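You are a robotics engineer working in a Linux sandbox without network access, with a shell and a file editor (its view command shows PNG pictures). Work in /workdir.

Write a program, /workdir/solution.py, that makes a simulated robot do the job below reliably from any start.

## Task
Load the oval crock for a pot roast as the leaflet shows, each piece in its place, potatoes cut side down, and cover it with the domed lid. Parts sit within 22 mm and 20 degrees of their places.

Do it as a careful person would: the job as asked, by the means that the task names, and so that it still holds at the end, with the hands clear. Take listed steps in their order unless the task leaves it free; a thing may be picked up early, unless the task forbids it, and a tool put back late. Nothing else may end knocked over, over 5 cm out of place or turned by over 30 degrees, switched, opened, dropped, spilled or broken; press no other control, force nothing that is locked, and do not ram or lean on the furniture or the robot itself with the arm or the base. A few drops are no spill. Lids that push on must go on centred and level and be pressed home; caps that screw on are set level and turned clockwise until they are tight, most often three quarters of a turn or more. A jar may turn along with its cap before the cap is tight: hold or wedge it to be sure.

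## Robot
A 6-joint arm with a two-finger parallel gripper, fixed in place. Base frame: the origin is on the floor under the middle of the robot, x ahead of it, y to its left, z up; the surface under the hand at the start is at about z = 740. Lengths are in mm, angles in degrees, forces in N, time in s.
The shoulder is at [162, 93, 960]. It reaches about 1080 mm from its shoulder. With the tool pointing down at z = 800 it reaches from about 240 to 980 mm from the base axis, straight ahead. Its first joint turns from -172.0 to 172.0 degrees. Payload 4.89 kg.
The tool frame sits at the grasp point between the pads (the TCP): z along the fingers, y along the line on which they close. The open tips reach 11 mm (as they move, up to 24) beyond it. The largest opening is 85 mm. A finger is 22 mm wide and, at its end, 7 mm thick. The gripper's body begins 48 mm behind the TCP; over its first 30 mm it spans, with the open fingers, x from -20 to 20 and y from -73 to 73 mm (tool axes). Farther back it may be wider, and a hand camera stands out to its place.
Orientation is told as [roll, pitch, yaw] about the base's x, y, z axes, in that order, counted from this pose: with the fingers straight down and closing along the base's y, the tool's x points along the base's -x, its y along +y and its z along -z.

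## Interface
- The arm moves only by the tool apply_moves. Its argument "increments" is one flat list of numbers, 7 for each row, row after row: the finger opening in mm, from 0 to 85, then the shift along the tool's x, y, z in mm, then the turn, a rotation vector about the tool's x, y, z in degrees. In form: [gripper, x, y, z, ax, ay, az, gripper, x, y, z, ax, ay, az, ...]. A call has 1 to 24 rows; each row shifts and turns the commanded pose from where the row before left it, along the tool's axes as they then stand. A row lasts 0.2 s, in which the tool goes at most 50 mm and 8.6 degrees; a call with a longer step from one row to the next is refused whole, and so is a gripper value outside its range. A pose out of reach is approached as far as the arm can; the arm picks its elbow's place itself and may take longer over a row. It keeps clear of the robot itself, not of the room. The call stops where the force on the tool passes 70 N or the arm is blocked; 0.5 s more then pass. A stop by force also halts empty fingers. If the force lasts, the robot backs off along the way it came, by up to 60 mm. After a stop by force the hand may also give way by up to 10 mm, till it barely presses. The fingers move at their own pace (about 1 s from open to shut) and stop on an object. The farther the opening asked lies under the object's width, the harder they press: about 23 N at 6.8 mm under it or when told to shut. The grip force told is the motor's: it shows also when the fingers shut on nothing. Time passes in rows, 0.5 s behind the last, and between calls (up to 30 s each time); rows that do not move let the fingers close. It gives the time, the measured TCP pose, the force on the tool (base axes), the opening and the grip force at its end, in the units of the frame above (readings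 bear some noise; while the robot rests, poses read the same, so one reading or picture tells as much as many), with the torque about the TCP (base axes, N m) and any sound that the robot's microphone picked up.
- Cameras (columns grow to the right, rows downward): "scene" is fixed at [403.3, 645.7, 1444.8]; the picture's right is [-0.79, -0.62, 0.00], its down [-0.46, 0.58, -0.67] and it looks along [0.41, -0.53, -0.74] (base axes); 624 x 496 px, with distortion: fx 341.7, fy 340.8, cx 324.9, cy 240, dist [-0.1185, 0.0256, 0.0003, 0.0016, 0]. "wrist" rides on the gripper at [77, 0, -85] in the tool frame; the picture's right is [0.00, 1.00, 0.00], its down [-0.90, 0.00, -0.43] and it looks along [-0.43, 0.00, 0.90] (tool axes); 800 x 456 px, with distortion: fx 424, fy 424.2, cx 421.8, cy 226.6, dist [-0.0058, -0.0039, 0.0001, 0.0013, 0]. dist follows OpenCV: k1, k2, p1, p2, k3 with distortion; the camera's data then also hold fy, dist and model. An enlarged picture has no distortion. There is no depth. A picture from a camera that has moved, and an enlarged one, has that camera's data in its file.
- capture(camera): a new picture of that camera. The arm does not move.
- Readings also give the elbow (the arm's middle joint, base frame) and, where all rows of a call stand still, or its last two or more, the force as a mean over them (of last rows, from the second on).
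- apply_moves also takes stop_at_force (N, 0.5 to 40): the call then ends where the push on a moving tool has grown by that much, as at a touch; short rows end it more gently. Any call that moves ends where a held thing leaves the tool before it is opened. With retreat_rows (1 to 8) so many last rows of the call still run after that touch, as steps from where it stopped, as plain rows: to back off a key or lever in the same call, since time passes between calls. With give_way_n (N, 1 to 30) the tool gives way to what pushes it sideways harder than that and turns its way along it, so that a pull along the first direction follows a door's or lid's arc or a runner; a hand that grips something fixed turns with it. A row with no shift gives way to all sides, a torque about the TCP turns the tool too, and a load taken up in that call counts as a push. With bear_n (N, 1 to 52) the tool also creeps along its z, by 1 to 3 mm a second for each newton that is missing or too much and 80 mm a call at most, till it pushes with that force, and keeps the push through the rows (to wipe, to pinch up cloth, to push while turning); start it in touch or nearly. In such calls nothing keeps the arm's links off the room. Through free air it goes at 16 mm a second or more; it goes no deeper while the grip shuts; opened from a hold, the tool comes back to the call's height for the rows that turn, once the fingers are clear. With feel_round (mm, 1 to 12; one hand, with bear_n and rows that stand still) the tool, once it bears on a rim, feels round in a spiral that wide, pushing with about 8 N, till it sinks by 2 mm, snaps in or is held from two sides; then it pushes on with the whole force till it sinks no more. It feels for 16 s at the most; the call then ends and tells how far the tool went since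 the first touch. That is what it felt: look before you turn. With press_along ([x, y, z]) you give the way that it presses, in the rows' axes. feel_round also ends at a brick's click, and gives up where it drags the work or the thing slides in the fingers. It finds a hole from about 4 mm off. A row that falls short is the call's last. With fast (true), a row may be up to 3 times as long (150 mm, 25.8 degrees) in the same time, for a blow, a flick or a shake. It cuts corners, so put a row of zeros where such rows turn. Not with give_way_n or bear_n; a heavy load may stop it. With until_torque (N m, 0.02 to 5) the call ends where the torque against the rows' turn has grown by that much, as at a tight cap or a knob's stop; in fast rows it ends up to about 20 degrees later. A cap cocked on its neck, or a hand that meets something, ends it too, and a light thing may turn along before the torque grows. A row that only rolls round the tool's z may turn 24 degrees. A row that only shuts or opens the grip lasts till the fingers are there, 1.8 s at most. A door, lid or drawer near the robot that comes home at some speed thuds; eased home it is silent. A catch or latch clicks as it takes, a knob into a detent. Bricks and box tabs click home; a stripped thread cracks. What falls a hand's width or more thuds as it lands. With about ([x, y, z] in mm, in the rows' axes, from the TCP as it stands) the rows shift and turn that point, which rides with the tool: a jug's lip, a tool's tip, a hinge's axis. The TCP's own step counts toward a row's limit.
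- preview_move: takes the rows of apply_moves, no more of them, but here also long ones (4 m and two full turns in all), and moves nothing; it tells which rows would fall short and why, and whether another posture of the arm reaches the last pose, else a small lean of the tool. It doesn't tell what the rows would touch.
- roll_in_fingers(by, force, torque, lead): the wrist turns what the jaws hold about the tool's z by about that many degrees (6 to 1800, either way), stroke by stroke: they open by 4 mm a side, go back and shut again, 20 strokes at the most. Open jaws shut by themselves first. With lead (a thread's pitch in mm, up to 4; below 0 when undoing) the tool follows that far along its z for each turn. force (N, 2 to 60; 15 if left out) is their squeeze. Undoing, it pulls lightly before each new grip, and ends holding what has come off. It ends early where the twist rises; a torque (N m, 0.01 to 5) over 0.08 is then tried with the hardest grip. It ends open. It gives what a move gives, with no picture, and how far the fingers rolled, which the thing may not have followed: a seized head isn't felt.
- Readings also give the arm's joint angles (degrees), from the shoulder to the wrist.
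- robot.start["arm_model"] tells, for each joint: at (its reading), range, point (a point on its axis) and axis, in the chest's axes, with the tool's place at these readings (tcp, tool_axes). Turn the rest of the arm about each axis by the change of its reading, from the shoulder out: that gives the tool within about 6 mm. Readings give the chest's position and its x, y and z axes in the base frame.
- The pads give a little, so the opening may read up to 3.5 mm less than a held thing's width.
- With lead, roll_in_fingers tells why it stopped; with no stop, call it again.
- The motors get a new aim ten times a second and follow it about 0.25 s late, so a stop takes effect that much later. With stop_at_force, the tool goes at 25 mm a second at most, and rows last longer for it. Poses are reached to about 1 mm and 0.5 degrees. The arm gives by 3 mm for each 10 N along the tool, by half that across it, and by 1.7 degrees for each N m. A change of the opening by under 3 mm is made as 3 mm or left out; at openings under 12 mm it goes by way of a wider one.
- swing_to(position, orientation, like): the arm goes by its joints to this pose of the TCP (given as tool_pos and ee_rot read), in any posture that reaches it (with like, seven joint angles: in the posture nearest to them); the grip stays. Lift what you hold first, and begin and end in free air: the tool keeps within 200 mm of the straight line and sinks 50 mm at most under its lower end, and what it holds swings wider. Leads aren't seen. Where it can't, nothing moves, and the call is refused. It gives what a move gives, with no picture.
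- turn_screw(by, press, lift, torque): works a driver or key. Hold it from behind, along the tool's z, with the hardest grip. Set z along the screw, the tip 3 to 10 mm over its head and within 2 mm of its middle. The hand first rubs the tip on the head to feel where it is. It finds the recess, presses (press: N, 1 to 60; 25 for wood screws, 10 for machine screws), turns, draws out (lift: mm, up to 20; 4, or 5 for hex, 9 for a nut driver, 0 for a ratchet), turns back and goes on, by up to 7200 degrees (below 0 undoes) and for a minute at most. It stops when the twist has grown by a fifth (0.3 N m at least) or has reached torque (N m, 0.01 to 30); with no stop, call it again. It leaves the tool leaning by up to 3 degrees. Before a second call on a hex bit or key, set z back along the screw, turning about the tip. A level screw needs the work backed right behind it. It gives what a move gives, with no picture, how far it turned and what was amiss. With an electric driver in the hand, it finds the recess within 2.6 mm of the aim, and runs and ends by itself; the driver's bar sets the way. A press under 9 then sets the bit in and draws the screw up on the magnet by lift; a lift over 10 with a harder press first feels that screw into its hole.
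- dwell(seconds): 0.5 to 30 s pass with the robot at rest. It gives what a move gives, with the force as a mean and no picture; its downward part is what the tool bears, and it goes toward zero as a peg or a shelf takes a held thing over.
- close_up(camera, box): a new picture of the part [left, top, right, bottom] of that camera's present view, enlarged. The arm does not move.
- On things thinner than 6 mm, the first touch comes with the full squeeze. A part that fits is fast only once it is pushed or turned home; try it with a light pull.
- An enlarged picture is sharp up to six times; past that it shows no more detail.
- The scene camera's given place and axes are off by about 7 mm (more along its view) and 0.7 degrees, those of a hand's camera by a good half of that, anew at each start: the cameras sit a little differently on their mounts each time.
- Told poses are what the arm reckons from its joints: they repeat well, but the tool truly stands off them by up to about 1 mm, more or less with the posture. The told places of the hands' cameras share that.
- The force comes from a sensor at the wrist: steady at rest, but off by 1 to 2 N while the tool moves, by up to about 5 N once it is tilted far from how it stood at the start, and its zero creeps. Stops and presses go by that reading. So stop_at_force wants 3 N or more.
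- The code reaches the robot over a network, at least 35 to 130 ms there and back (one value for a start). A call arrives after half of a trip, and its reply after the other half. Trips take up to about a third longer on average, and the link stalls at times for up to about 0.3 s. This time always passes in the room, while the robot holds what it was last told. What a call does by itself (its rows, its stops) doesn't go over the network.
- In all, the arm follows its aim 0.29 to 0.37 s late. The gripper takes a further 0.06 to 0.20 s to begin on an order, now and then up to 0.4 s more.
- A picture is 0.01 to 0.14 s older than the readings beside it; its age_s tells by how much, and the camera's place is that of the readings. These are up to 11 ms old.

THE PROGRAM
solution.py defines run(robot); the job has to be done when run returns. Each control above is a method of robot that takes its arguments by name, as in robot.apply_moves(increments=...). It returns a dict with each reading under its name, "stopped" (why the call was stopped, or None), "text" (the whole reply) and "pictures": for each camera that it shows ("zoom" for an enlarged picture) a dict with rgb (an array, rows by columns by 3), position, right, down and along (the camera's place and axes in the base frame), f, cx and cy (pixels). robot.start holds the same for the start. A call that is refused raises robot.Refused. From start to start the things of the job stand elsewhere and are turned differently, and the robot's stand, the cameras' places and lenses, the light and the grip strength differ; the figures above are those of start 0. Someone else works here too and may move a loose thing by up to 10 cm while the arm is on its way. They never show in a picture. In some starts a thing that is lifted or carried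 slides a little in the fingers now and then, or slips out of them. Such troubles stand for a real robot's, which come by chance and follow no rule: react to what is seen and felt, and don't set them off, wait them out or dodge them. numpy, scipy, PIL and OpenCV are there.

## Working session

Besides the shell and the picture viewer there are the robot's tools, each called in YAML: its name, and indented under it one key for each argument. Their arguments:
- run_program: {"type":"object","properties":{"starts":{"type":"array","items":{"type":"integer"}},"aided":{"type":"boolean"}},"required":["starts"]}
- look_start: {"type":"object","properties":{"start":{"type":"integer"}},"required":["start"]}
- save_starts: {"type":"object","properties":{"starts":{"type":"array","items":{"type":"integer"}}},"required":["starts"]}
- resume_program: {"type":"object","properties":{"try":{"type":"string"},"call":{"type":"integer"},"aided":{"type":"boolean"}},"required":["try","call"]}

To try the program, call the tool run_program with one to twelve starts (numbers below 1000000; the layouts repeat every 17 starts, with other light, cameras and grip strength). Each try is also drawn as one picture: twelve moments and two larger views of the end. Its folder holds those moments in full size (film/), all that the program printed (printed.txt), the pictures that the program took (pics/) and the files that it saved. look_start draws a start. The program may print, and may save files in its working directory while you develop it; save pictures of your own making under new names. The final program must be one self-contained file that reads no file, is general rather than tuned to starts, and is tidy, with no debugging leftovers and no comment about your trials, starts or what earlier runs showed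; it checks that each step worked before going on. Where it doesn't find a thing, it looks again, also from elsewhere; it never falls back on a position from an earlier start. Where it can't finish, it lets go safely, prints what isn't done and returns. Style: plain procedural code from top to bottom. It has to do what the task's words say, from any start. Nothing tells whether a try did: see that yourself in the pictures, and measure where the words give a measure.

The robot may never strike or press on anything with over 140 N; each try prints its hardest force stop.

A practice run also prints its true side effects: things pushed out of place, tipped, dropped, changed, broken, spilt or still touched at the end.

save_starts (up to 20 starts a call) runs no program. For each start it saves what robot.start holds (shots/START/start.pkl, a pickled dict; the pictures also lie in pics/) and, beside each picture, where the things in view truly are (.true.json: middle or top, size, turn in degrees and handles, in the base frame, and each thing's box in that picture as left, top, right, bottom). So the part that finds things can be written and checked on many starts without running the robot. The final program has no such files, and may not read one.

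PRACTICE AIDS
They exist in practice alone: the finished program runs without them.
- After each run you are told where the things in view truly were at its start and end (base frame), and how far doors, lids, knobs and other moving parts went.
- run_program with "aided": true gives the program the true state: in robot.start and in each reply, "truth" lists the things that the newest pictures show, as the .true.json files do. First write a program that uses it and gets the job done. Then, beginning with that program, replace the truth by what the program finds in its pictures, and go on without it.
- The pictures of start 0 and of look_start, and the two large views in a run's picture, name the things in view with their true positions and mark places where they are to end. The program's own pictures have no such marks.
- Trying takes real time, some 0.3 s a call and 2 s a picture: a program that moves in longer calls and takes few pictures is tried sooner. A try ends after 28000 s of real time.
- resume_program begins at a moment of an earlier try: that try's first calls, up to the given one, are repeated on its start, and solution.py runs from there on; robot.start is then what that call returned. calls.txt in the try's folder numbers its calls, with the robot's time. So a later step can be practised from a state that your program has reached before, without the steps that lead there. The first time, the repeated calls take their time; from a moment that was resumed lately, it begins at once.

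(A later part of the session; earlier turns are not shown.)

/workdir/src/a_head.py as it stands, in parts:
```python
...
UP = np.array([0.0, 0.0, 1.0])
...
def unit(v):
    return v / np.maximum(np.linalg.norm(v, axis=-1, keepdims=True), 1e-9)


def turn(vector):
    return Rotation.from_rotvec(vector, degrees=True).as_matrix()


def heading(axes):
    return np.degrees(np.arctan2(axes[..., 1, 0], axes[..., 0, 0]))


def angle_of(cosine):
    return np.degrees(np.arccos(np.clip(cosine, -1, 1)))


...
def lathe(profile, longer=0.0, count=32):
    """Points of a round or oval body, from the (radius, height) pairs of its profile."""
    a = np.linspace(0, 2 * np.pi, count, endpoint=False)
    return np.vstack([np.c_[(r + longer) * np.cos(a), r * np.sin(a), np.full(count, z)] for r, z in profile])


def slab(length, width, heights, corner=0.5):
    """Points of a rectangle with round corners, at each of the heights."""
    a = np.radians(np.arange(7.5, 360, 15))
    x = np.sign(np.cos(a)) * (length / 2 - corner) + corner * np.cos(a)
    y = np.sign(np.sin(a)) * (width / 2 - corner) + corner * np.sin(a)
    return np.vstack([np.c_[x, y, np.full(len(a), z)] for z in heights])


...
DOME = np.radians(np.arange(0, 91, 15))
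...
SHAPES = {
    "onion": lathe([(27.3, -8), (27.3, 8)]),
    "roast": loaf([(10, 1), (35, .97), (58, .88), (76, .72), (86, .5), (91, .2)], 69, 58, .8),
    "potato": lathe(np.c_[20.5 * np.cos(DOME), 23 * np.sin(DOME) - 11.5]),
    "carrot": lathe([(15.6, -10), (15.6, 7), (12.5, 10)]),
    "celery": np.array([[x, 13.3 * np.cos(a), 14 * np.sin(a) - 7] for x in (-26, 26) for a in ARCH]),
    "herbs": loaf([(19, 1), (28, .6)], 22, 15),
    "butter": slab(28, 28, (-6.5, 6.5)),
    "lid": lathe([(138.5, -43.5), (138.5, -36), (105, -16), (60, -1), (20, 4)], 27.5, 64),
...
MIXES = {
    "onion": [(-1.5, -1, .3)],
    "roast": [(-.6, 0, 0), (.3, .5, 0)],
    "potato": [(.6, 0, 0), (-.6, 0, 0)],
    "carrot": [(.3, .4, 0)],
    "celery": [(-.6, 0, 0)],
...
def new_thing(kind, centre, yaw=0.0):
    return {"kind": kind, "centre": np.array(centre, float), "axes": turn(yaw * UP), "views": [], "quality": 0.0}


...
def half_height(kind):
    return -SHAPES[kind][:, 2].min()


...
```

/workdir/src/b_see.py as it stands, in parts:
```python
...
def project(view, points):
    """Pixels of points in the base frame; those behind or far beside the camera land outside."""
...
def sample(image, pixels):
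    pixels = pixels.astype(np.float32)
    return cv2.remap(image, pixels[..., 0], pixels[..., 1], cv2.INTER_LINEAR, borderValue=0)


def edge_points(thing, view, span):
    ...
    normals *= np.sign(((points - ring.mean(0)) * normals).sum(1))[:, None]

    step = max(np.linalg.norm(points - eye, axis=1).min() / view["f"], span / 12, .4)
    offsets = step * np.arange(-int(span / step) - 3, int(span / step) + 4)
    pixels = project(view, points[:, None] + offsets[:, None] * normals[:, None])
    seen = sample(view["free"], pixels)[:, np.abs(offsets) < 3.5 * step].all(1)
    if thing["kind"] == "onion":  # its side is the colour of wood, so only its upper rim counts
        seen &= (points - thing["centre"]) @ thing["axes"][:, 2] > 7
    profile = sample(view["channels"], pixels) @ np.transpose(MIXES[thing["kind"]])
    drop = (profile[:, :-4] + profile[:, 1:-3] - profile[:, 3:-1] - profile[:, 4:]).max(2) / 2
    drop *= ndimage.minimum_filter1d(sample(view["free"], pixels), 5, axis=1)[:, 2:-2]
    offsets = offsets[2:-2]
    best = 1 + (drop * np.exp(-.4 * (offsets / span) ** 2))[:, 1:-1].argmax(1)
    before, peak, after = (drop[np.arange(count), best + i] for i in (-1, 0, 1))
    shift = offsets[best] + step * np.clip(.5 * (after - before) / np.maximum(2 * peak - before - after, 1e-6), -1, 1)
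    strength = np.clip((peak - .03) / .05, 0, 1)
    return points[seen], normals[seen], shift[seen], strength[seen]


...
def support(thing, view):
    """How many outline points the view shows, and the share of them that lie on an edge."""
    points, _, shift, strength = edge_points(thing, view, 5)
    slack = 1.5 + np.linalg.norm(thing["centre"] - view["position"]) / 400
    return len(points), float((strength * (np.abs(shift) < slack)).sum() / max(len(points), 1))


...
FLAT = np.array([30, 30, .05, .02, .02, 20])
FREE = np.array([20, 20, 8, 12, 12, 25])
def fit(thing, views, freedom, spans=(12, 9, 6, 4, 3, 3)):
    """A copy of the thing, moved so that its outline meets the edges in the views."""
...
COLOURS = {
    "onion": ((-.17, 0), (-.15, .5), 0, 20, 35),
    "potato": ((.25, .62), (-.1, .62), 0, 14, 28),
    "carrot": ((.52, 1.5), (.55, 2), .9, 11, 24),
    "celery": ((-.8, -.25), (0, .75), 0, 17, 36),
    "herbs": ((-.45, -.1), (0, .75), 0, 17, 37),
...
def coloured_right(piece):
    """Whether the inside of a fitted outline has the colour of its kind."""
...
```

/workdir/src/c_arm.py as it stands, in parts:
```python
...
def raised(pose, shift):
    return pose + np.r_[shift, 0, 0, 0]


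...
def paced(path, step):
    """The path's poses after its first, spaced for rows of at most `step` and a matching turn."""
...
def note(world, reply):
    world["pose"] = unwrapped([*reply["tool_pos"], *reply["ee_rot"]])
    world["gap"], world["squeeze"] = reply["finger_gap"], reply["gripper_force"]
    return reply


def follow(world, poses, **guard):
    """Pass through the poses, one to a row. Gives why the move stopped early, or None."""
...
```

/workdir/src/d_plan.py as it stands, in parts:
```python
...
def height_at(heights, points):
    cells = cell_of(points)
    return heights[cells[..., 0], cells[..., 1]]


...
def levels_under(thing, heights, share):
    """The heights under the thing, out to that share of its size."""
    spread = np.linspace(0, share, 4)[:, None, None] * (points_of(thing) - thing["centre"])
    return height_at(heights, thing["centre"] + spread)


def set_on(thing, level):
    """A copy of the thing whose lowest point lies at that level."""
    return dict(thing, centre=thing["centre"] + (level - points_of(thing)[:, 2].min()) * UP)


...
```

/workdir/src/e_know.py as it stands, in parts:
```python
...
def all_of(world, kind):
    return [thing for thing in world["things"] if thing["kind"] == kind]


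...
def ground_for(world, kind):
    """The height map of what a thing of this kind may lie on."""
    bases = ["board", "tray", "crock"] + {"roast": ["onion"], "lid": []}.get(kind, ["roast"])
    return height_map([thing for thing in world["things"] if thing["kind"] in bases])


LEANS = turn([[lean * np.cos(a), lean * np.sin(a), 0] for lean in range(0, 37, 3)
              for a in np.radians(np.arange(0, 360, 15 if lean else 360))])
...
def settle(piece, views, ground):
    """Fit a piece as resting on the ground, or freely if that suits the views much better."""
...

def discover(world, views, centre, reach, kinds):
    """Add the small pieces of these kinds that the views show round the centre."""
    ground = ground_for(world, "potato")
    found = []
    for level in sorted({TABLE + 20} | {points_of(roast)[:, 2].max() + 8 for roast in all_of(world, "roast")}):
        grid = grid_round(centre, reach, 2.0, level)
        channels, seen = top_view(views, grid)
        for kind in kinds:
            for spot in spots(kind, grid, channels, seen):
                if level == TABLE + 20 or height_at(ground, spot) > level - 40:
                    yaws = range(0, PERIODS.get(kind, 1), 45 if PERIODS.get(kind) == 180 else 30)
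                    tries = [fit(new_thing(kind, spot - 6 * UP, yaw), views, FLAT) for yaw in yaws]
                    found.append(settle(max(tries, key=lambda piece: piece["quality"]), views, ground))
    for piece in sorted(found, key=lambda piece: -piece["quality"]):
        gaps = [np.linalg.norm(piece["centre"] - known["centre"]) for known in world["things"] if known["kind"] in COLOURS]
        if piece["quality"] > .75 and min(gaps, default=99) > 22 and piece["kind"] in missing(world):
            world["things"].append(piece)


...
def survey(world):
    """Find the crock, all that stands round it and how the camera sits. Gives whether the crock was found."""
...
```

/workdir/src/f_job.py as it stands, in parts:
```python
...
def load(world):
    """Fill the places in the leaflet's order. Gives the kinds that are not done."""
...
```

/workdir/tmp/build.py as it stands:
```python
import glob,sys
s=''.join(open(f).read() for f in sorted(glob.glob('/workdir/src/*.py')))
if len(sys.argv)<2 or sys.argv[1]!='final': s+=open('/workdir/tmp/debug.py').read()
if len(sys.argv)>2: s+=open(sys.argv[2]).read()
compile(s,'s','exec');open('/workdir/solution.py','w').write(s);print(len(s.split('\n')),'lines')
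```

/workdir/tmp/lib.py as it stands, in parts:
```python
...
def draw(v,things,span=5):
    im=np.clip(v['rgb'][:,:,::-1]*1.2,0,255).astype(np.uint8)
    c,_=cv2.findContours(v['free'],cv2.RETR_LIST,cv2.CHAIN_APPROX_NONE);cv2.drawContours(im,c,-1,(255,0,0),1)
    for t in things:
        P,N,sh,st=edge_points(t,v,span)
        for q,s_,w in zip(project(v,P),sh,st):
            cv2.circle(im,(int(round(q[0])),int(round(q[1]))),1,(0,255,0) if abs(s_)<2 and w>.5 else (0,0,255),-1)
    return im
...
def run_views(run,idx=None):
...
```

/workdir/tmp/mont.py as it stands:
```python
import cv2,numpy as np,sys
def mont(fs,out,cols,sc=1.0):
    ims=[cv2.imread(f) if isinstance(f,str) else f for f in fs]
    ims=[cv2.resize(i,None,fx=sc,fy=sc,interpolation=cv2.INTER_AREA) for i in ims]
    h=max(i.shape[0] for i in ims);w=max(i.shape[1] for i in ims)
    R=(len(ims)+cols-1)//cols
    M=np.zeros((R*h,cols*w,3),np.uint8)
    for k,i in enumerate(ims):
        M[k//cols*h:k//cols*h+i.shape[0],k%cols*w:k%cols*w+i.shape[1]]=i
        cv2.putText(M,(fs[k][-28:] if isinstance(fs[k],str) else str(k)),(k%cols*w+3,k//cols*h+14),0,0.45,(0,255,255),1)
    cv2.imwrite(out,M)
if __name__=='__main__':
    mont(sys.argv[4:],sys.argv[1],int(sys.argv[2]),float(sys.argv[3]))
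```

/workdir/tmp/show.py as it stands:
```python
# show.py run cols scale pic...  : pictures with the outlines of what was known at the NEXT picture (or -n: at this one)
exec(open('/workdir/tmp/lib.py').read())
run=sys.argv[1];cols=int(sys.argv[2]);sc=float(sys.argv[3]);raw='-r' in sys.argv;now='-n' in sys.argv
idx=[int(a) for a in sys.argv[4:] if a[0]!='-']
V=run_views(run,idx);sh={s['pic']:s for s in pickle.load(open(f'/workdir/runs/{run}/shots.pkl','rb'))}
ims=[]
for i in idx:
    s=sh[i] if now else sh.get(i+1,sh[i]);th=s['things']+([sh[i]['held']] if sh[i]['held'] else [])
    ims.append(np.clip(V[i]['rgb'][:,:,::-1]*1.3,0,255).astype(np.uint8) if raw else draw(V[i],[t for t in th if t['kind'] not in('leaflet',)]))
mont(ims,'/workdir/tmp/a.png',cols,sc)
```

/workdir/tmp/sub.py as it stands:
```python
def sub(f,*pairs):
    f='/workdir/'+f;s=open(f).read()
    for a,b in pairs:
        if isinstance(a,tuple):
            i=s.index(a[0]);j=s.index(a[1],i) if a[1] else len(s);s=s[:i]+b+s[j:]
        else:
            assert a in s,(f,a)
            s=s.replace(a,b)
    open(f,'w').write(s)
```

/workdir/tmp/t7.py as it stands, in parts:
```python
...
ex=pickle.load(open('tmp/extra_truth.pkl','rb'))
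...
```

resume_program:
  try: "014_start4"
  call: 333
  aided: true

```text
start 4: the program ran to its end; ended at 726 s after 14 calls; force stops 0; side effects: none; picture: runs/017_start4/film.png
truly, at the start (base frame, mm): oval crock middle [742.0, 359.0, 776.0], turned -91.0 degrees; tied roast middle [488.0, 333.0, 779.0], turned -96.0 degrees; domed lid middle [640.0, 736.0, 783.0], turned -88.0 degrees; onion slice middle [809.0, 42.0, 758.0], turned -100.0 degrees; onion slice middle [753.0, -252.0, 748.0], turned 51.0 degrees; onion slice middle [981.0, -218.0, 748.0], turned -55.0 degrees; potato half middle [481.0, 10.0, 761.0], turned 95.0 degrees; potato half middle [582.0, 66.0, 761.0], turned -85.0 degrees; potato half middle [650.0, -259.0, 751.0], turned -59.0 degrees; potato half middle [715.0, -99.0, 761.0], turned -160.0 degrees; potato half middle [488.0, 195.0, 761.0], turned 124.0 degrees; potato half middle [576.0, -18.0, 761.0], turned -89.0 degrees; carrot slice middle [987.0, 51.0, 750.0], turned -32.0 degrees; carrot slice middle [475.0, -196.0, 760.0], turned 105.0 degrees; carrot slice middle [583.0, -234.0, 750.0], turned -175.0 degrees; carrot slice middle [650.0, -14.0, 760.0], turned -91.0 degrees
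truly, at the end (base frame, mm): oval crock middle [731.0, 355.0, 776.0], turned -91.0 degrees; tied roast middle [739.0, 357.0, 791.0], turned -93.0 degrees; domed lid middle [733.0, 357.0, 843.0], turned 179.0 degrees; onion slice middle [736.0, 296.0, 754.0], turned -81.0 degrees; onion slice middle [736.0, 356.0, 754.0], turned 144.0 degrees; onion slice middle [740.0, 418.0, 754.0], turned -12.0 degrees; potato half middle [676.0, 444.0, 757.0], turned 113.0 degrees; potato half middle [799.0, 441.0, 757.0], turned -42.0 degrees; potato half middle [655.0, 360.0, 757.0], turned -7.0 degrees; potato half middle [829.0, 360.0, 757.0], turned -122.0 degrees; potato half middle [793.0, 269.0, 757.0], turned 76.0 degrees; potato half middle [675.0, 271.0, 757.0], turned -38.0 degrees; carrot slice middle [816.0, 400.0, 756.0], turned 14.0 degrees; carrot slice middle [657.0, 406.0, 756.0], turned -180.0 degrees; carrot slice middle [814.0, 311.0, 756.0], turned -127.0 degrees; celery piece middle [733.0, 240.0, 754.0], turned 88.0 degrees
touch [ 7.394e+02  3.591e+02  8.875e+02 -3.000e-01 -1.000e+01  6.500e+00] [-0.7  0.7 -7. ] [-0.1  -0.13  0.01] [('oval crock', [731.0, 355.0, 776.0], 0), ('domed lid', [735.0, 358.0, 850.0], 2)]
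open [ 7.393e+02  3.591e+02  8.877e+02 -3.000e-01 -9.900e+00  6.500e+00] [-0.7  0.8 -0.2] [-0.12 -0.08  0.  ] [('oval crock', [731.0, 355.0, 776.0], 0), ('domed lid', [733.0, 357.0, 843.0], 0)]
up10 [ 7.395e+02  3.590e+02  8.983e+02 -3.000e-01 -9.900e+00  6.500e+00] [-0.8  0.9 -0.4] [-0.14 -0.11  0.  ] [('oval crock', [731.0, 355.0, 776.0], 0), ('domed lid', [733.0, 357.0, 843.0], 0)]
up50 [ 7.393e+02  3.588e+02  9.377e+02 -3.000e-01 -9.900e+00  6.500e+00] [-0.7  0.7 -0.4] [-0.1  -0.08 -0.01] [('oval crock', [731.0, 355.0, 776.0], 0), ('domed lid', [733.0, 357.0, 843.0], 0)]
85 [ 7.394e+02  3.589e+02  9.375e+02 -3.000e-01 -9.900e+00  6.500e+00] [-0.7  1.  -0.4] [-0.15 -0.09 -0.01] [('oval crock', [731.0, 355.0, 776.0], 0), ('domed lid', [733.0, 357.0, 843.0], 0)]
```

```bash
cd /workdir; cat > tmp/x.py <<'E'

def run(robot):
    np.set_printoptions(precision=1,suppress=True)
    world = {"robot": robot, "opening": 26.0, "held": None}
    note(world, robot.start)
    def show(tag):
        r=robot.capture(camera='scene')
        r2=robot.dwell(seconds=.5)
        print(tag,world['pose'],np.round(r2['wrist_force'],1),[(t['centre'],t['tilt']) for t in r['truth'] if 'crock' in t['name'] or 'lid' in t['name']])
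    show('start')
    p=np.array([739.6,359.2,889,0,-10,6.6])
    for dz in (20,15,12,9,6,4,2,0,-2,-4):
        s=follow(world,paced(np.array([world['pose'],raised(p,dz*UP)]),3),stop_at_force=4);show('%d %s'%(dz,bool(s)))
        if s: break
E
python3 tmp/build.py final tmp/x.py
```

```text
1246 lines
```

resume_program:
  try: "014_start4"
  call: 332
  aided: true

```text
start 4: the program ran to its end; ended at 733 s after 32 calls; force stops 2, the hardest at 70 N; side effects: pr lid is still touched; picture: runs/018_start4/film.png
truly, at the start (base frame, mm): oval crock middle [742.0, 359.0, 776.0], turned -91.0 degrees; tied roast middle [488.0, 333.0, 779.0], turned -96.0 degrees; domed lid middle [640.0, 736.0, 783.0], turned -88.0 degrees; onion slice middle [809.0, 42.0, 758.0], turned -100.0 degrees; onion slice middle [753.0, -252.0, 748.0], turned 51.0 degrees; onion slice middle [981.0, -218.0, 748.0], turned -55.0 degrees; potato half middle [481.0, 10.0, 761.0], turned 95.0 degrees; potato half middle [582.0, 66.0, 761.0], turned -85.0 degrees; potato half middle [650.0, -259.0, 751.0], turned -59.0 degrees; potato half middle [715.0, -99.0, 761.0], turned -160.0 degrees; potato half middle [488.0, 195.0, 761.0], turned 124.0 degrees; potato half middle [576.0, -18.0, 761.0], turned -89.0 degrees; carrot slice middle [987.0, 51.0, 750.0], turned -32.0 degrees; carrot slice middle [475.0, -196.0, 760.0], turned 105.0 degrees; carrot slice middle [583.0, -234.0, 750.0], turned -175.0 degrees; carrot slice middle [650.0, -14.0, 760.0], turned -91.0 degrees
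truly, at the end (base frame, mm): oval crock middle [742.0, 362.0, 776.0], turned -91.0 degrees; tied roast middle [746.0, 347.0, 791.0], turned -93.0 degrees; domed lid middle [740.0, 360.0, 846.0], turned -176.0 degrees; onion slice middle [741.0, 288.0, 754.0], turned -82.0 degrees; onion slice middle [746.0, 349.0, 754.0], turned 144.0 degrees; onion slice middle [749.0, 411.0, 754.0], turned -11.0 degrees; potato half middle [689.0, 434.0, 757.0], turned 111.0 degrees; potato half middle [810.0, 430.0, 757.0], turned -43.0 degrees; potato half middle [665.0, 351.0, 757.0], turned -9.0 degrees; potato half middle [685.0, 267.0, 757.0], turned -50.0 degrees; carrot slice middle [664.0, 306.0, 756.0], turned 142.0 degrees; carrot slice middle [669.0, 397.0, 756.0], turned 179.0 degrees; carrot slice middle [822.0, 303.0, 756.0], turned -134.0 degrees; celery piece middle [738.0, 240.0, 754.0], turned 91.0 degrees; celery piece middle [753.0, 461.0, 754.0], turned 87.0 degrees; butter pat middle [746.0, 388.0, 828.0], turned -92.0 degrees
start [739.6 359.5 920.7   0.3 -10.1   6.4] [-0.8  0.9 -6.5] [([742.0, 359.0, 776.0], 0), ([743.0, 360.0, 876.0], 0)]
20 False [740.  358.8 908.7  -0.4  -9.8   6.5] [-0.5  0.7 -6.6] [([742.0, 359.0, 776.0], 0), ([743.0, 359.0, 864.0], 1)]
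15 False [739.3 359.3 904.3  -0.1 -10.2   6.5] [-0.5  0.9 -6.7] [([742.0, 359.0, 776.0], 0), ([743.0, 359.0, 860.0], 1)]
12 False [739.9 359.3 901.1   0.4  -9.9   6.4] [-0.4  0.5 -6.4] [([742.0, 359.0, 776.0], 0), ([743.0, 360.0, 857.0], 0)]
9 False [739.5 359.  897.6  -0.1 -10.1   7. ] [-0.9  0.7 -6.6] [([742.0, 359.0, 776.0], 0), ([743.0, 359.0, 853.0], 1)]
6 False [739.8 358.7 895.4  -0.1 -10.    6.5] [-0.4  1.3 -6.4] [([742.0, 359.0, 776.0], 0), ([743.0, 359.0, 851.0], 1)]
4 False [739.6 359.9 893.2  -0.1 -10.    6.5] [-0.5  0.6 -6.5] [([742.0, 359.0, 776.0], 0), ([743.0, 360.0, 849.0], 1)]
2 False [738.9 359.4 891.   -0.1 -10.    6.5] [-0.7  0.7 -6.6] [([742.0, 359.0, 776.0], 0), ([742.0, 359.0, 847.0], 1)]
0 False [740.  358.8 888.5   0.3  -9.7   6.9] [-0.5  0.9 -6.6] [([742.0, 359.0, 776.0], 0), ([743.0, 359.0, 844.0], 0)]
-2 False [739.8 359.3 887.8   0.3  -9.9   6.4] [-0.2  0.3 -2. ] [([742.0, 359.0, 776.0], 0), ([743.0, 360.0, 844.0], 0)]
-4 False [738.3 359.4 886.8   1.7 -10.    6.1] [ 0.6  0.2 -6.8] [([742.0, 362.0, 776.0], 0), ([742.0, 360.0, 844.0], 0)]
```

```bash
cd /workdir
cat > tmp/e1.py <<'E'
exec(open('/workdir/tmp/sub.py').read())
sub('src/b_see.py',
('''    profile = sample(view["channels"], pixels) @ np.transpose(MIXES[thing["kind"]])
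''','''    channels = sample(view["channels"], pixels)
    profile = channels @ np.transpose(MIXES[thing["kind"]])
'''),
('''    strength = np.clip((peak - .03) / .05, 0, 1)
''','''    if thing["kind"] in COLOURS:  # blur carries the brighter side's colour over the edge
        inner, outer = (channels[np.arange(count), np.clip(best + i, 0, len(offsets) + 3), 2] for i in (-1, 5))
        shift -= 1.6 * (inner - outer) * np.linalg.norm(points - eye, axis=1) / view["f"]
    strength = np.clip((peak - .03) / .05, 0, 1)
'''))
sub('src/a_head.py',
('''[x, 13.3 * np.cos(a), 14 * np.sin(a) - 7]''','''[x, 13.3 * np.cos(a), 16 * np.sin(a) - 8]'''),
('slab(28, 28, (-6.5, 6.5))','slab(28, 28, (-7, 7))'))
E
python3 tmp/e1.py; cat tmp/t3.py | head -50; cat tmp/t7.py; python3 tmp/t11.py
```

```text
exec(open('/workdir/tmp/lib.py').read())
F=pickle.load(open('tmp/fits.pkl','rb'))
kinds=['onion','potato','carrot','crock','lid','board','tray','butter','celery','herbs','roast']
data=[]
for s in STARTS:
    mount,th=F[s]
    T,vs,mount=load(s,mount.copy())
    items=[]
    tt=T[3:]
    for i,t in enumerate(th):
        t=dict(t);k=t['kind']
        if k=='leaflet':continue
        tr=tt[i] if i<len(tt) and k in('onion','potato','carrot') else T[0] if k=='crock' else T[1] if k=='roast' else T[2] if k=='lid' else None
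        fr=FLAT.copy()
        if tr is not None:
            if tr['tilt']>2: continue
            t['centre']=np.array(tr['centre'],float)
            if k=='potato':t['centre'][2]+=.5
            if k=='lid':t['centre'][2]+=.5
            t['axes']=turn(heading(t['axes'])*UP);fr=np.array([.3,.3,.05,.02,.02,20])
        elif k in('butter','celery','herbs'):
            if angle_of(t['axes'][2,2])>8: continue
            z=t['centre'][2]-half_height(k)-2.5
            t['centre'][2]=(750 if z>745 else 740)+half_height(k);t['axes']=turn(heading(t['axes'])*UP)
        t['c0']=t['centre'].copy();t['fr']=fr
        t['views']=[v for v in vs if support(t,v)[0]>15 and support(t,v)[1]>.4]
        if t['views']:items.append(t)
    data.append((s,mount,items))
base={k:OUTLINES.get(k,SHAPES[k]).copy() for k in kinds}
par={k:np.zeros(4) for k in kinds}
def apply():
    for k in kinds:
        b=base[k];p=par[k];ex=np.abs(b).max(0)
        o=b.copy();o[:,0]*=1+p[0]/ex[0];o[:,1]*=1+p[1]/ex[1]
        lo=-half_height(k);o[:,2]+=p[2]*(b[:,2]-lo)/(b[:,2].max()-lo+1e-9)
        OUTLINES[k]=o
from scipy import sparse
from scipy.sparse.linalg import spsolve
for it,span in enumerate((5,4,3,3,3)):
    apply()
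    n=3*len(kinds)+sum(6+6*len(d[2]) for d in data)
    A=np.zeros((n,n));b=np.zeros(n);o=3*len(kinds)
    A[np.arange(o),np.arange(o)]+=.05
    for s,mount,items in data:
        mi=np.arange(o,o+6);o+=6
        A[mi,mi]+=np.array([3,3,3,.4,.4,.4])**-2.;b[mi]-=mount*np.array([3,3,3,.4,.4,.4])**-2.
        for t in items:
            ti=np.arange(o,o+6);o+=6;k=t['kind'];ki=3*kinds.index(k)+np.arange(3)
            A[ti,ti]+=t['fr']**-2.;b[ti[:3]]-=(t['centre']-t['c0'])*t['fr'][:3]**-2.
            for v in t['views']:
# offline: the survey's computing part on stored views
exec(open('/workdir/tmp/lib.py').read())
ex=pickle.load(open('tmp/extra_truth.pkl','rb'))
for s in ([int(a) for a in sys.argv[1:]] or STARTS):
    t0=time.time()
    T,vs,mount=load(s)
    q=[vs[0],vs[1],vs[2],vs[4],vs[3],vs[4],vs[5]]+vs[6:]
    q=[dict(v) for v in q]
    def snap(w): return q.pop(0)
    def travel(*a,**k): return True
    def look_at(w,*a,**k): return snap(w)
    w={'things':[],'failed':[],'held':None,'mount':mount}
    survey(w)
    E={}
    for t in w['things']:
        L=[x for x in T+ex[s] if t['kind'][:4] in x['name']]
        if L:
            x=min(L,key=lambda x:np.linalg.norm(np.array(x['centre'])-t['centre']));e=t['centre']-x['centre']
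            if 'tilt' in x: E.setdefault(t['kind'],[]).append((np.hypot(*e[:2]),abs(e[2]),abs(angle_of(t['axes'][2,2])-x['tilt']),1-t['quality']))
            elif np.hypot(*e[:2])>12: print('  BAD',t['kind'],t['centre'])
    print(s,missing(w),len(w['things']),' '.join('%s %.1f/%.0f/%.0f/%.2f'%(k[:3],*np.max(v,0)[:3],1-np.max(v,0)[3]) for k,v in E.items()),'%.0fs'%(time.time()-t0))
014_start1 potato 51 [0.07 0.7 ] 0.18>0.18; carrot 14 [-0.29  0.61] 0.26>0.22; celery 10 [-0.56  0.02] 0.14>0.12; roast 13 [-1.28  0.73] 0.46>0.44; onion 1 [-0.91 -0.73] 0.00>0.00; butter 4 [ 0.55 -0.45] 0.26>0.23; herbs 2 [3.65 0.17] 0.08>0.00; 
014_start2 carrot 11 [-0.32  0.42] 0.19>0.08; roast 2 [-1.44  0.45] 0.24>0.00; potato 12 [0.06 0.65] 0.17>0.17; butter 9 [-1.05 -0.3 ] 0.34>0.24; celery 4 [-0.35  0.05] 0.17>0.06; herbs 1 [0.03 0.05] 0.00>0.00; 
014_start3 carrot 55 [0.01 0.38] 0.16>0.16; roast 19 [-2.17  0.75] 0.44>0.33; potato 88 [0.62 0.47] 0.27>0.23; butter 13 [ 0.59 -0.52] 0.22>0.21; celery 21 [ 0.06 -0.27] 0.30>0.30; herbs 7 [ 1.07 -0.03] 0.15>0.13; 
014_start4 celery 12 [ 0.67 -0.52] 0.31>0.26; roast 12 [0.19 0.39] 0.25>0.25; potato 70 [0.38 0.53] 0.27>0.25; butter 3 [ 0.34 -0.2 ] 0.16>0.10; herbs 3 [ 0.61 -0.06] 0.18>0.06; carrot 34 [0.31 0.02] 0.29>0.28; 
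```

```bash
cd /workdir; cat > tmp/e1.py <<'E'
exec(open('/workdir/tmp/sub.py').read())
sub('src/a_head.py',
('lathe(np.c_[20.5 * np.cos(DOME), 23 * np.sin(DOME) - 11.5])','lathe([(20.7, -11.5), *zip(20.7 * np.cos(DOME), 20.7 * np.sin(DOME) - 9.2)])'))
E
python3 tmp/e1.py; python3 tmp/t11.py | cut -c1-90; (python3 tmp/t7.py 0 1 2 3 4 5 6 > tmp/o1.txt &  python3 tmp/t7.py 7 8 9 10 11 13 16 > tmp/o2.txt; wait); cat tmp/o1.txt tmp/o2.txt
```

```text
014_start1 potato 51 [0.04 0.36] 0.15>0.15; carrot 14 [-0.29  0.61] 0.26>0.22; celery 10 [
014_start2 carrot 11 [-0.32  0.42] 0.19>0.08; roast 2 [-1.44  0.45] 0.24>0.00; potato 12 [
014_start3 carrot 55 [0.01 0.38] 0.16>0.16; roast 19 [-2.17  0.75] 0.44>0.33; potato 88 [0
014_start4 celery 12 [ 0.67 -0.52] 0.31>0.26; roast 12 [0.19 0.39] 0.25>0.25; potato 70 [0
0 [] 24 cro 0.4/0/0/0.89 roa 1.2/0/0/0.90 lid 0.8/1/0/1.00 oni 2.1/0/0/0.99 pot 1.0/1/0/0.97 car 1.1/0/0/0.98 18s
1 [] 24 cro 1.1/0/0/0.82 roa 1.1/0/0/0.89 lid 0.4/1/0/0.99 oni 1.1/0/1/1.00 pot 1.2/1/13/0.99 car 0.7/0/2/0.83 19s
2 [] 24 cro 0.3/0/0/0.89 roa 1.1/0/0/0.90 lid 1.9/1/0/1.00 oni 2.9/0/1/0.98 pot 1.7/1/1/0.90 car 1.7/0/0/1.00 19s
3 [] 24 cro 2.2/0/0/0.81 roa 2.4/0/0/0.90 lid 1.7/1/0/1.00 oni 0.8/0/0/1.00 pot 1.3/1/3/1.00 car 1.3/0/0/0.98 22s
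4 [] 24 cro 0.2/0/0/0.89 roa 1.5/0/0/0.89 lid 1.2/1/0/1.00 oni 1.6/0/0/0.77 pot 1.5/1/0/0.83 car 1.0/0/0/0.79 21s
5 [] 24 cro 1.0/0/0/0.93 roa 0.4/0/0/0.93 lid 1.2/1/0/1.00 oni 1.9/0/0/1.00 pot 1.6/1/0/0.99 car 1.6/0/0/0.99 17s
6 [] 24 cro 0.4/0/0/0.91 roa 0.4/0/0/0.91 lid 1.1/1/0/1.00 oni 1.9/0/1/0.99 pot 4.4/1/1/0.97 car 1.2/0/0/0.93 19s
7 [] 24 cro 1.3/0/0/0.86 roa 1.6/0/0/0.94 lid 1.8/1/0/1.00 oni 2.1/0/0/1.00 pot 1.9/1/0/0.97 car 1.6/0/0/0.99 19s
8 [] 24 cro 0.8/0/0/0.95 roa 1.5/0/0/0.91 lid 1.5/1/0/1.00 oni 2.9/0/0/1.00 pot 1.4/1/1/0.95 car 1.7/0/0/0.99 19s
9 [] 24 cro 0.1/0/0/0.91 roa 0.9/0/0/0.90 lid 1.0/1/0/1.00 oni 1.4/0/0/0.96 pot 0.8/1/0/0.98 car 1.1/0/0/0.98 19s
10 [] 24 cro 1.7/0/0/0.86 roa 2.0/0/0/0.84 lid 1.1/1/0/1.00 oni 0.8/0/0/1.00 pot 3.7/1/2/0.94 car 1.9/0/0/1.00 20s
11 ['butter'] 23 cro 0.9/0/0/0.88 roa 1.0/0/0/0.89 lid 2.1/1/0/1.00 oni 1.6/0/0/0.99 pot 4.9/1/2/0.90 car 3.3/5/19/0.87 20s
13 [] 24 cro 0.1/0/0/0.83 roa 1.5/0/0/0.91 lid 1.1/1/0/0.99 oni 1.2/0/0/1.00 pot 1.3/1/1/0.94 car 0.9/0/0/0.91 18s
16 [] 24 cro 2.2/0/0/0.81 roa 1.6/0/0/0.90 lid 2.5/1/0/0.98 oni 1.7/0/0/0.98 pot 3.2/1/3/0.97 car 1.7/0/0/0.97 17s
```

```bash
cd /workdir; cat > tmp/t12.py <<'E'
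exec(open('/workdir/tmp/t7.py').read().split("for s in (")[0])
tiles=[]
for s,kinds in ((11,('potato','carrot','butter')),(6,('potato',)),(1,('potato',))):
    T,vs,mount=load(s)
    q=[dict(v) for v in [vs[0],vs[1],vs[2],vs[4],vs[3],vs[4],vs[5]]+vs[6:]];allv=list(q)
    def snap(w): return q.pop(0)
    def travel(*a,**k): return True
    def look_at(w,*a,**k): return snap(w)
    w={'things':[],'failed':[],'held':None,'mount':mount}
    survey(w)
    for x in T+ex[s]:
        k=[k for k in kinds if k[:4] in x['name']]
        if not k: continue
        t=min(all_of(w,k[0]),key=lambda t:np.linalg.norm(np.array(x['centre'])-t['centre']));e=t['centre']-x['centre']
        if np.hypot(*e[:2])>(3 if 'tilt' in x else 12) or abs(angle_of(t['axes'][2,2])-x.get('tilt',angle_of(t['axes'][2,2])))>8:
            print(s,k,x['centre'],x.get('tilt'),e,angle_of(t['axes'][2,2]),t['quality'],len(t['views']))
            if np.hypot(*e[:2])>12:
                t=settle(new_thing(k[0],x['centre']),allv[-7:],ground_for(w,'potato'));print('   refit',t['centre'],t['quality'],[support(t,v) for v in allv[-7:]])
            n=0
            for v in allv[-7:]:
                c=project(v,t['centre']).astype(int)
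                if 45<c[0]<755 and 45<c[1]<411 and n<3: n+=1;tiles.append(cv2.resize(draw(v,[t])[c[1]-45:c[1]+45,c[0]-45:c[0]+45],None,fx=3,fy=3))
mont(tiles,'/workdir/tmp/a.png',6,1)
E
python3 tmp/t12.py
```

```text
11 ['potato'] [689.0, -220.0, 757.0] 17 [ 0.4  4.9 -0.6] 14.999999043306453 0.9009009009009009 3
11 ['carrot'] [543.0, 77.0, 755.0] 19 [-3.3 -0.3 -5. ] 2.8070851850193124e-05 0.8666666666666667 3
11 ['butter'] [np.float64(543.0), np.float64(-180.5), np.float64(762.0)] None [206.6  91.8  -5.1] 3.184243787300151e-05 0.9654629923488902 2
   refit [ 549.  -176.1  750.5] 0.7174782573680083 [(0, 0.0), (40, 0.725), (0, 0.0), (0, 0.0), (0, 0.0), (40, 0.42743477210402486), (40, 1.0)]
6 ['potato'] [430.0, 189.0, 757.0] 17 [1.1 4.2 0.3] 17.999985233163468 0.9652471287736615 3
1 ['potato'] [587.0, 153.0, 760.0] 28 [ 0.2 -1.2  1.2] 15.000002947677196 1.0 3
```

View /workdir/tmp/a.png

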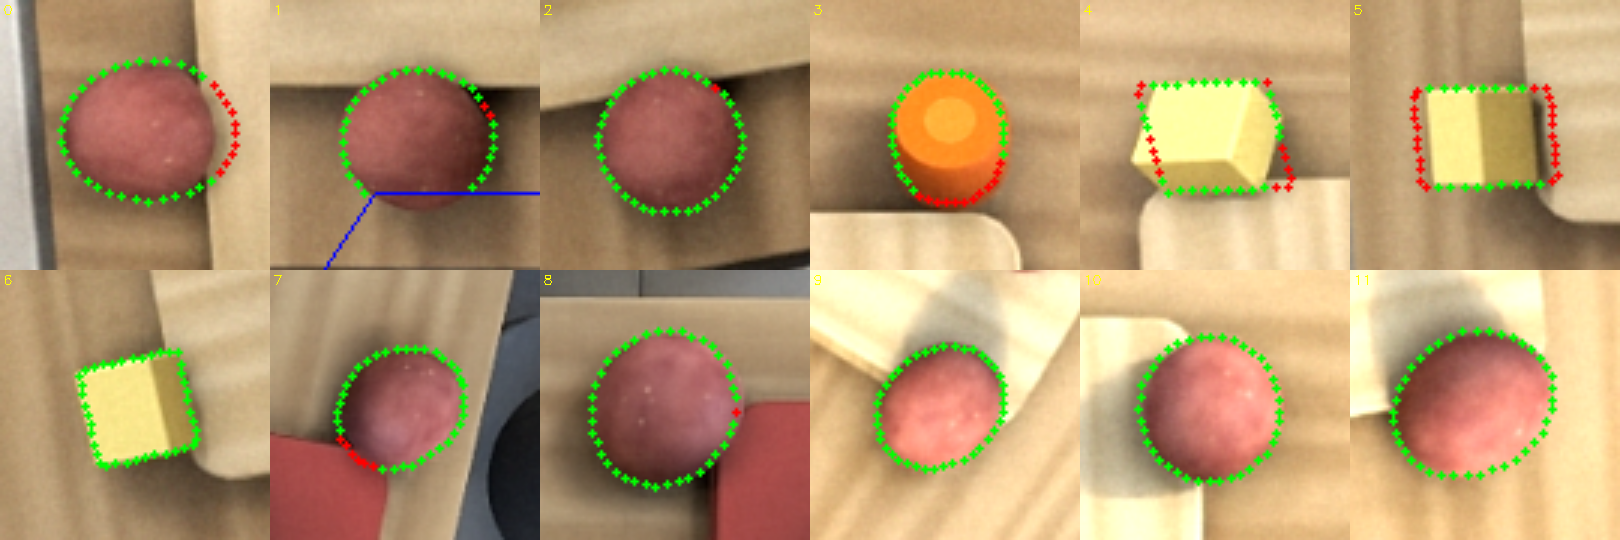

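```bash
cd /workdir; cat > tmp/e1.py <<'E'
exec(open('/workdir/tmp/sub.py').read())
sub('src/b_see.py',
('''(strength * (np.abs(shift) < slack)).sum()''','''(strength / (1 + (shift / slack) ** 4)).sum()'''))
sub('src/e_know.py',
(('LEANS = turn(','def discover(world'),'''LEANS = turn([[lean * np.cos(a), lean * np.sin(a), 0] for lean in range(0, 49, 3)
              for a in np.radians(np.arange(0, 360, 15 if lean else 360))])


def ways_to_rest(piece, ground):
    """How the piece would rest on uneven ground where it seems to be, and a little beside that."""
    kind = piece["kind"]
    sole = np.vstack([SHAPES[kind] * (share, share, 0) for share in np.linspace(.1, 1, 10)]) - half_height(kind) * UP
    axes = LEANS @ turn(heading(piece["axes"]) * UP)
    offsets = np.unique(sole.round(1), axis=0) @ axes.transpose(0, 2, 1)
    rim = 1.3 * offsets[0] * (1, 1, 0)
    rise = height_at(ground, piece["centre"] + rim)
    uphill = unit((rise - rise.mean()) @ rim)
    ways = []
    for shift in (0, -2.5, 2.5, -5, 5, -8, 8):
        centre = piece["centre"] + shift * uphill
        levels = (height_at(ground, centre + offsets) - offsets[..., 2]).max(1)
        best = (levels + .5 * (1 - LEANS[:, 2, 2]) ** .5).argmin()
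        ways.append(dict(piece, centre=np.r_[centre[:2], levels[best]], axes=axes[best]))
    return ways


def settle(piece, views, ground):
    """Fit a piece as resting on the ground, or freely if that suits the views much better."""
    kind = piece["kind"]
    for spans in ((12, 9, 6, 4), (5, 4, 3, 3)):
        level = levels_under(piece, ground, .3).max()
        piece = fit(set_on(new_thing(kind, piece["centre"], heading(piece["axes"])), level), views, FLAT, spans)
    if kind not in COLOURS:
        return piece
    if np.ptp(levels_under(piece, ground, 1.3)) > 3:
        pairs = [(way, fit(way, views, FLAT, (9, 6, 4, 3, 3))) for way in ways_to_rest(piece, ground)]
        _, piece = max(pairs, key=lambda pair: pair[1]["quality"] - .01 * np.linalg.norm(pair[0]["centre"] - pair[1]["centre"]))
    free = fit(piece, views, FREE, (8, 6, 4, 3, 3))
    piece = free if free["quality"] > piece["quality"] + .1 else piece
    piece["quality"] *= coloured_right(piece)
    return piece


'''))
E
python3 tmp/e1.py; sed -i "s/            elif np.hypot(\*e\[:2\])>12: print('  BAD',t\['kind'\],t\['centre'\])/            elif np.hypot(*e[:2])>12 or t['quality']<.9 or t['axes'][2,2]<.99: print('  ',t['kind'],t['centre'],'off %.0f t%.0f q%.2f'%(np.hypot(*e[:2]),angle_of(t['axes'][2,2]),t['quality']))/" tmp/t7.py; (python3 tmp/t7.py 0 1 2 3 4 5 6 > tmp/o1.txt &  python3 tmp/t7.py 7 8 9 10 11 13 16 > tmp/o2.txt; wait); cat tmp/o1.txt tmp/o2.txt
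```

```text
0 [] 24 cro 0.4/0/0/0.89 roa 1.2/0/0/0.87 lid 0.8/1/0/0.99 pot 1.0/1/0/0.95 car 1.1/0/0/0.98 oni 2.1/0/0/0.93 22s
1 [] 24 cro 1.1/0/0/0.81 roa 1.1/0/0/0.83 lid 0.4/1/0/0.96 oni 1.1/0/1/0.99 pot 0.6/1/4/0.96 car 1.3/1/4/0.91 25s
   herbs [ 952.9 -106.4  756.5] off 6 t18 q0.88
2 [] 24 cro 0.3/0/0/0.89 roa 1.1/0/0/0.85 lid 1.8/1/0/0.99 car 1.7/0/0/0.99 oni 3.1/0/2/0.94 pot 1.8/1/1/0.87 23s
3 [] 24 cro 2.2/0/0/0.82 roa 2.4/0/0/0.86 lid 1.7/1/0/0.98 pot 1.3/1/3/0.99 car 1.3/0/0/0.95 oni 0.8/0/0/0.94 29s
   celery [452.7 -67.5 756. ] off 1 t18 q0.99
4 [] 24 cro 0.2/0/0/0.89 roa 1.5/0/0/0.83 lid 1.2/1/0/0.98 car 1.0/0/0/0.78 pot 1.5/1/0/0.82 oni 1.6/0/0/0.77 25s
5 [] 24 cro 1.0/0/0/0.94 roa 0.4/0/0/0.90 lid 1.2/1/0/0.99 pot 1.6/1/0/0.99 car 1.6/0/0/0.98 oni 1.9/0/0/0.97 21s
   butter [497.  103.7 754.8] off 0 t27 q0.99
   celery [529.8 203.2 756.1] off 6 t18 q0.98
   herbs [763.6 -73.4 757.4] off 6 t0 q0.90
6 [] 24 cro 0.4/0/0/0.91 roa 0.4/0/0/0.86 lid 1.1/1/0/1.00 car 1.2/0/0/0.92 pot 4.5/1/1/0.93 oni 2.0/0/1/0.95 25s
7 [] 24 cro 1.3/0/0/0.86 roa 1.6/0/0/0.88 lid 1.8/1/0/0.99 pot 1.9/1/0/0.97 car 1.6/0/0/0.99 oni 2.1/0/0/0.98 24s
   herbs [ 655.1 -378.9  757.5] off 4 t0 q0.90
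8 [] 24 cro 0.8/0/0/0.95 roa 1.5/0/0/0.85 lid 1.5/1/0/0.99 car 1.7/0/0/0.98 pot 1.4/1/1/0.95 oni 2.9/0/0/0.97 23s
   herbs [635.2  56.6 757.4] off 3 t0 q0.88
9 [] 24 cro 0.1/0/0/0.91 roa 0.9/0/0/0.87 lid 1.0/1/0/0.99 car 1.1/0/0/0.96 pot 0.8/1/0/0.95 oni 1.4/0/0/0.91 22s
   celery [601.4 266.2 755.7] off 5 t15 q0.99
10 [] 24 cro 1.7/0/0/0.86 roa 2.0/0/0/0.82 lid 1.1/1/0/0.99 car 1.9/0/0/0.99 pot 4.6/1/1/0.93 oni 0.8/0/0/0.98 25s
   butter [ 549.6 -176.1  753.3] off 8 t30 q0.99
   celery [533.5 -79.4 753.4] off 3 t12 q0.96
   herbs [ 955.  -117.8  756.5] off 3 t18 q0.88
11 [] 24 cro 0.9/0/0/0.87 roa 1.0/0/0/0.85 lid 2.1/1/0/0.97 car 1.6/0/12/0.96 pot 1.0/1/2/0.90 oni 1.6/0/0/0.94 24s
   celery [594.5 238.3 753.4] off 10 t12 q1.00
   celery [548.5   0.7 754.2] off 3 t24 q0.99
13 [] 24 cro 0.0/0/0/0.83 roa 1.5/0/0/0.87 lid 1.1/1/0/0.96 pot 1.4/1/1/0.95 car 1.0/0/0/0.90 oni 1.2/0/0/0.96 23s
   celery [ 448.7 -191.2  757.2] off 5 t24 q0.95
16 [] 24 cro 2.2/0/0/0.80 roa 1.6/0/0/0.87 lid 2.5/1/0/0.97 car 1.7/0/0/0.96 oni 1.7/0/0/0.95 pot 2.7/1/0/0.96 24s
```

```bash
cd /workdir; cat > tmp/t13.py <<'E'
exec(open('/workdir/tmp/lib.py').read())
for run in ('014_start1','014_start2','014_start4'):
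    sh=pickle.load(open(f'/workdir/runs/{run}/shots.pkl','rb'))
    V=run_views(run,[s['pic'] for s in sh if s['held']]);out=[]
    for v in V.values():
        s=v['shot'];c=[t for t in s['things'] if t['kind']=='crock'][0]
        f=fit(dict(c),[v],FLAT,(5,4,3));n,q=support(c,v)
        qs=[support(dict(c,centre=c['centre']+turn(a*UP)[0]*15),v)[1] for a in range(0,360,45)]
        out.append('%s %d %.2f/%.2f'%(s['held']['kind'][:3],n,q,max(qs)))
    print(run,'; '.join(out))
E
python3 tmp/t13.py; python3 tmp/show.py 014_start4 3 .65 16 25 28 61 73 79 -n
```

```text
014_start1 oni 56 0.79/0.42; oni 1 0.57/0.42; oni 0 0.00/0.00; roa 4 0.98/0.97; pot 68 0.81/0.36; pot 68 0.88/0.20; pot 45 0.86/0.27; pot 74 0.49/0.23; pot 44 0.94/0.31; pot 52 0.60/0.31; car 83 0.88/0.24; car 47 0.56/0.32; car 55 0.63/0.26; car 54 0.73/0.40; cel 52 0.73/0.24; cel 54 0.94/0.28; her 33 0.83/0.31; but 38 0.87/0.31; but 53 0.64/0.33; lid 99 0.48/0.15
014_start2 oni 8 0.96/0.77; oni 0 0.00/0.00; oni 10 0.73/0.54; roa 5 0.40/0.57; pot 44 0.94/0.31; pot 73 0.98/0.25; pot 49 0.87/0.31; pot 70 0.98/0.21; pot 48 0.82/0.33; pot 84 0.97/0.23; car 48 0.74/0.46; car 58 0.75/0.30; car 57 0.97/0.25; car 62 1.00/0.30; cel 49 0.77/0.29; cel 52 0.85/0.26; her 66 0.89/0.28; but 39 0.78/0.39; but 48 0.92/0.32; lid 95 0.63/0.21
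014_start4 oni 3 0.84/0.93; oni 25 0.82/0.42; oni 4 0.98/0.97; roa 3 0.16/0.54; pot 32 0.70/0.48; pot 71 0.96/0.26; pot 49 0.76/0.26; pot 72 0.97/0.20; pot 48 0.72/0.39; pot 79 0.93/0.19; car 32 0.56/0.33; car 45 0.78/0.32; car 87 0.94/0.23; car 68 0.98/0.27; cel 56 0.78/0.27; cel 84 0.98/0.22; her 33 0.79/0.38; but 41 0.87/0.39; but 50 0.89/0.24; lid 94 0.44/0.17
```

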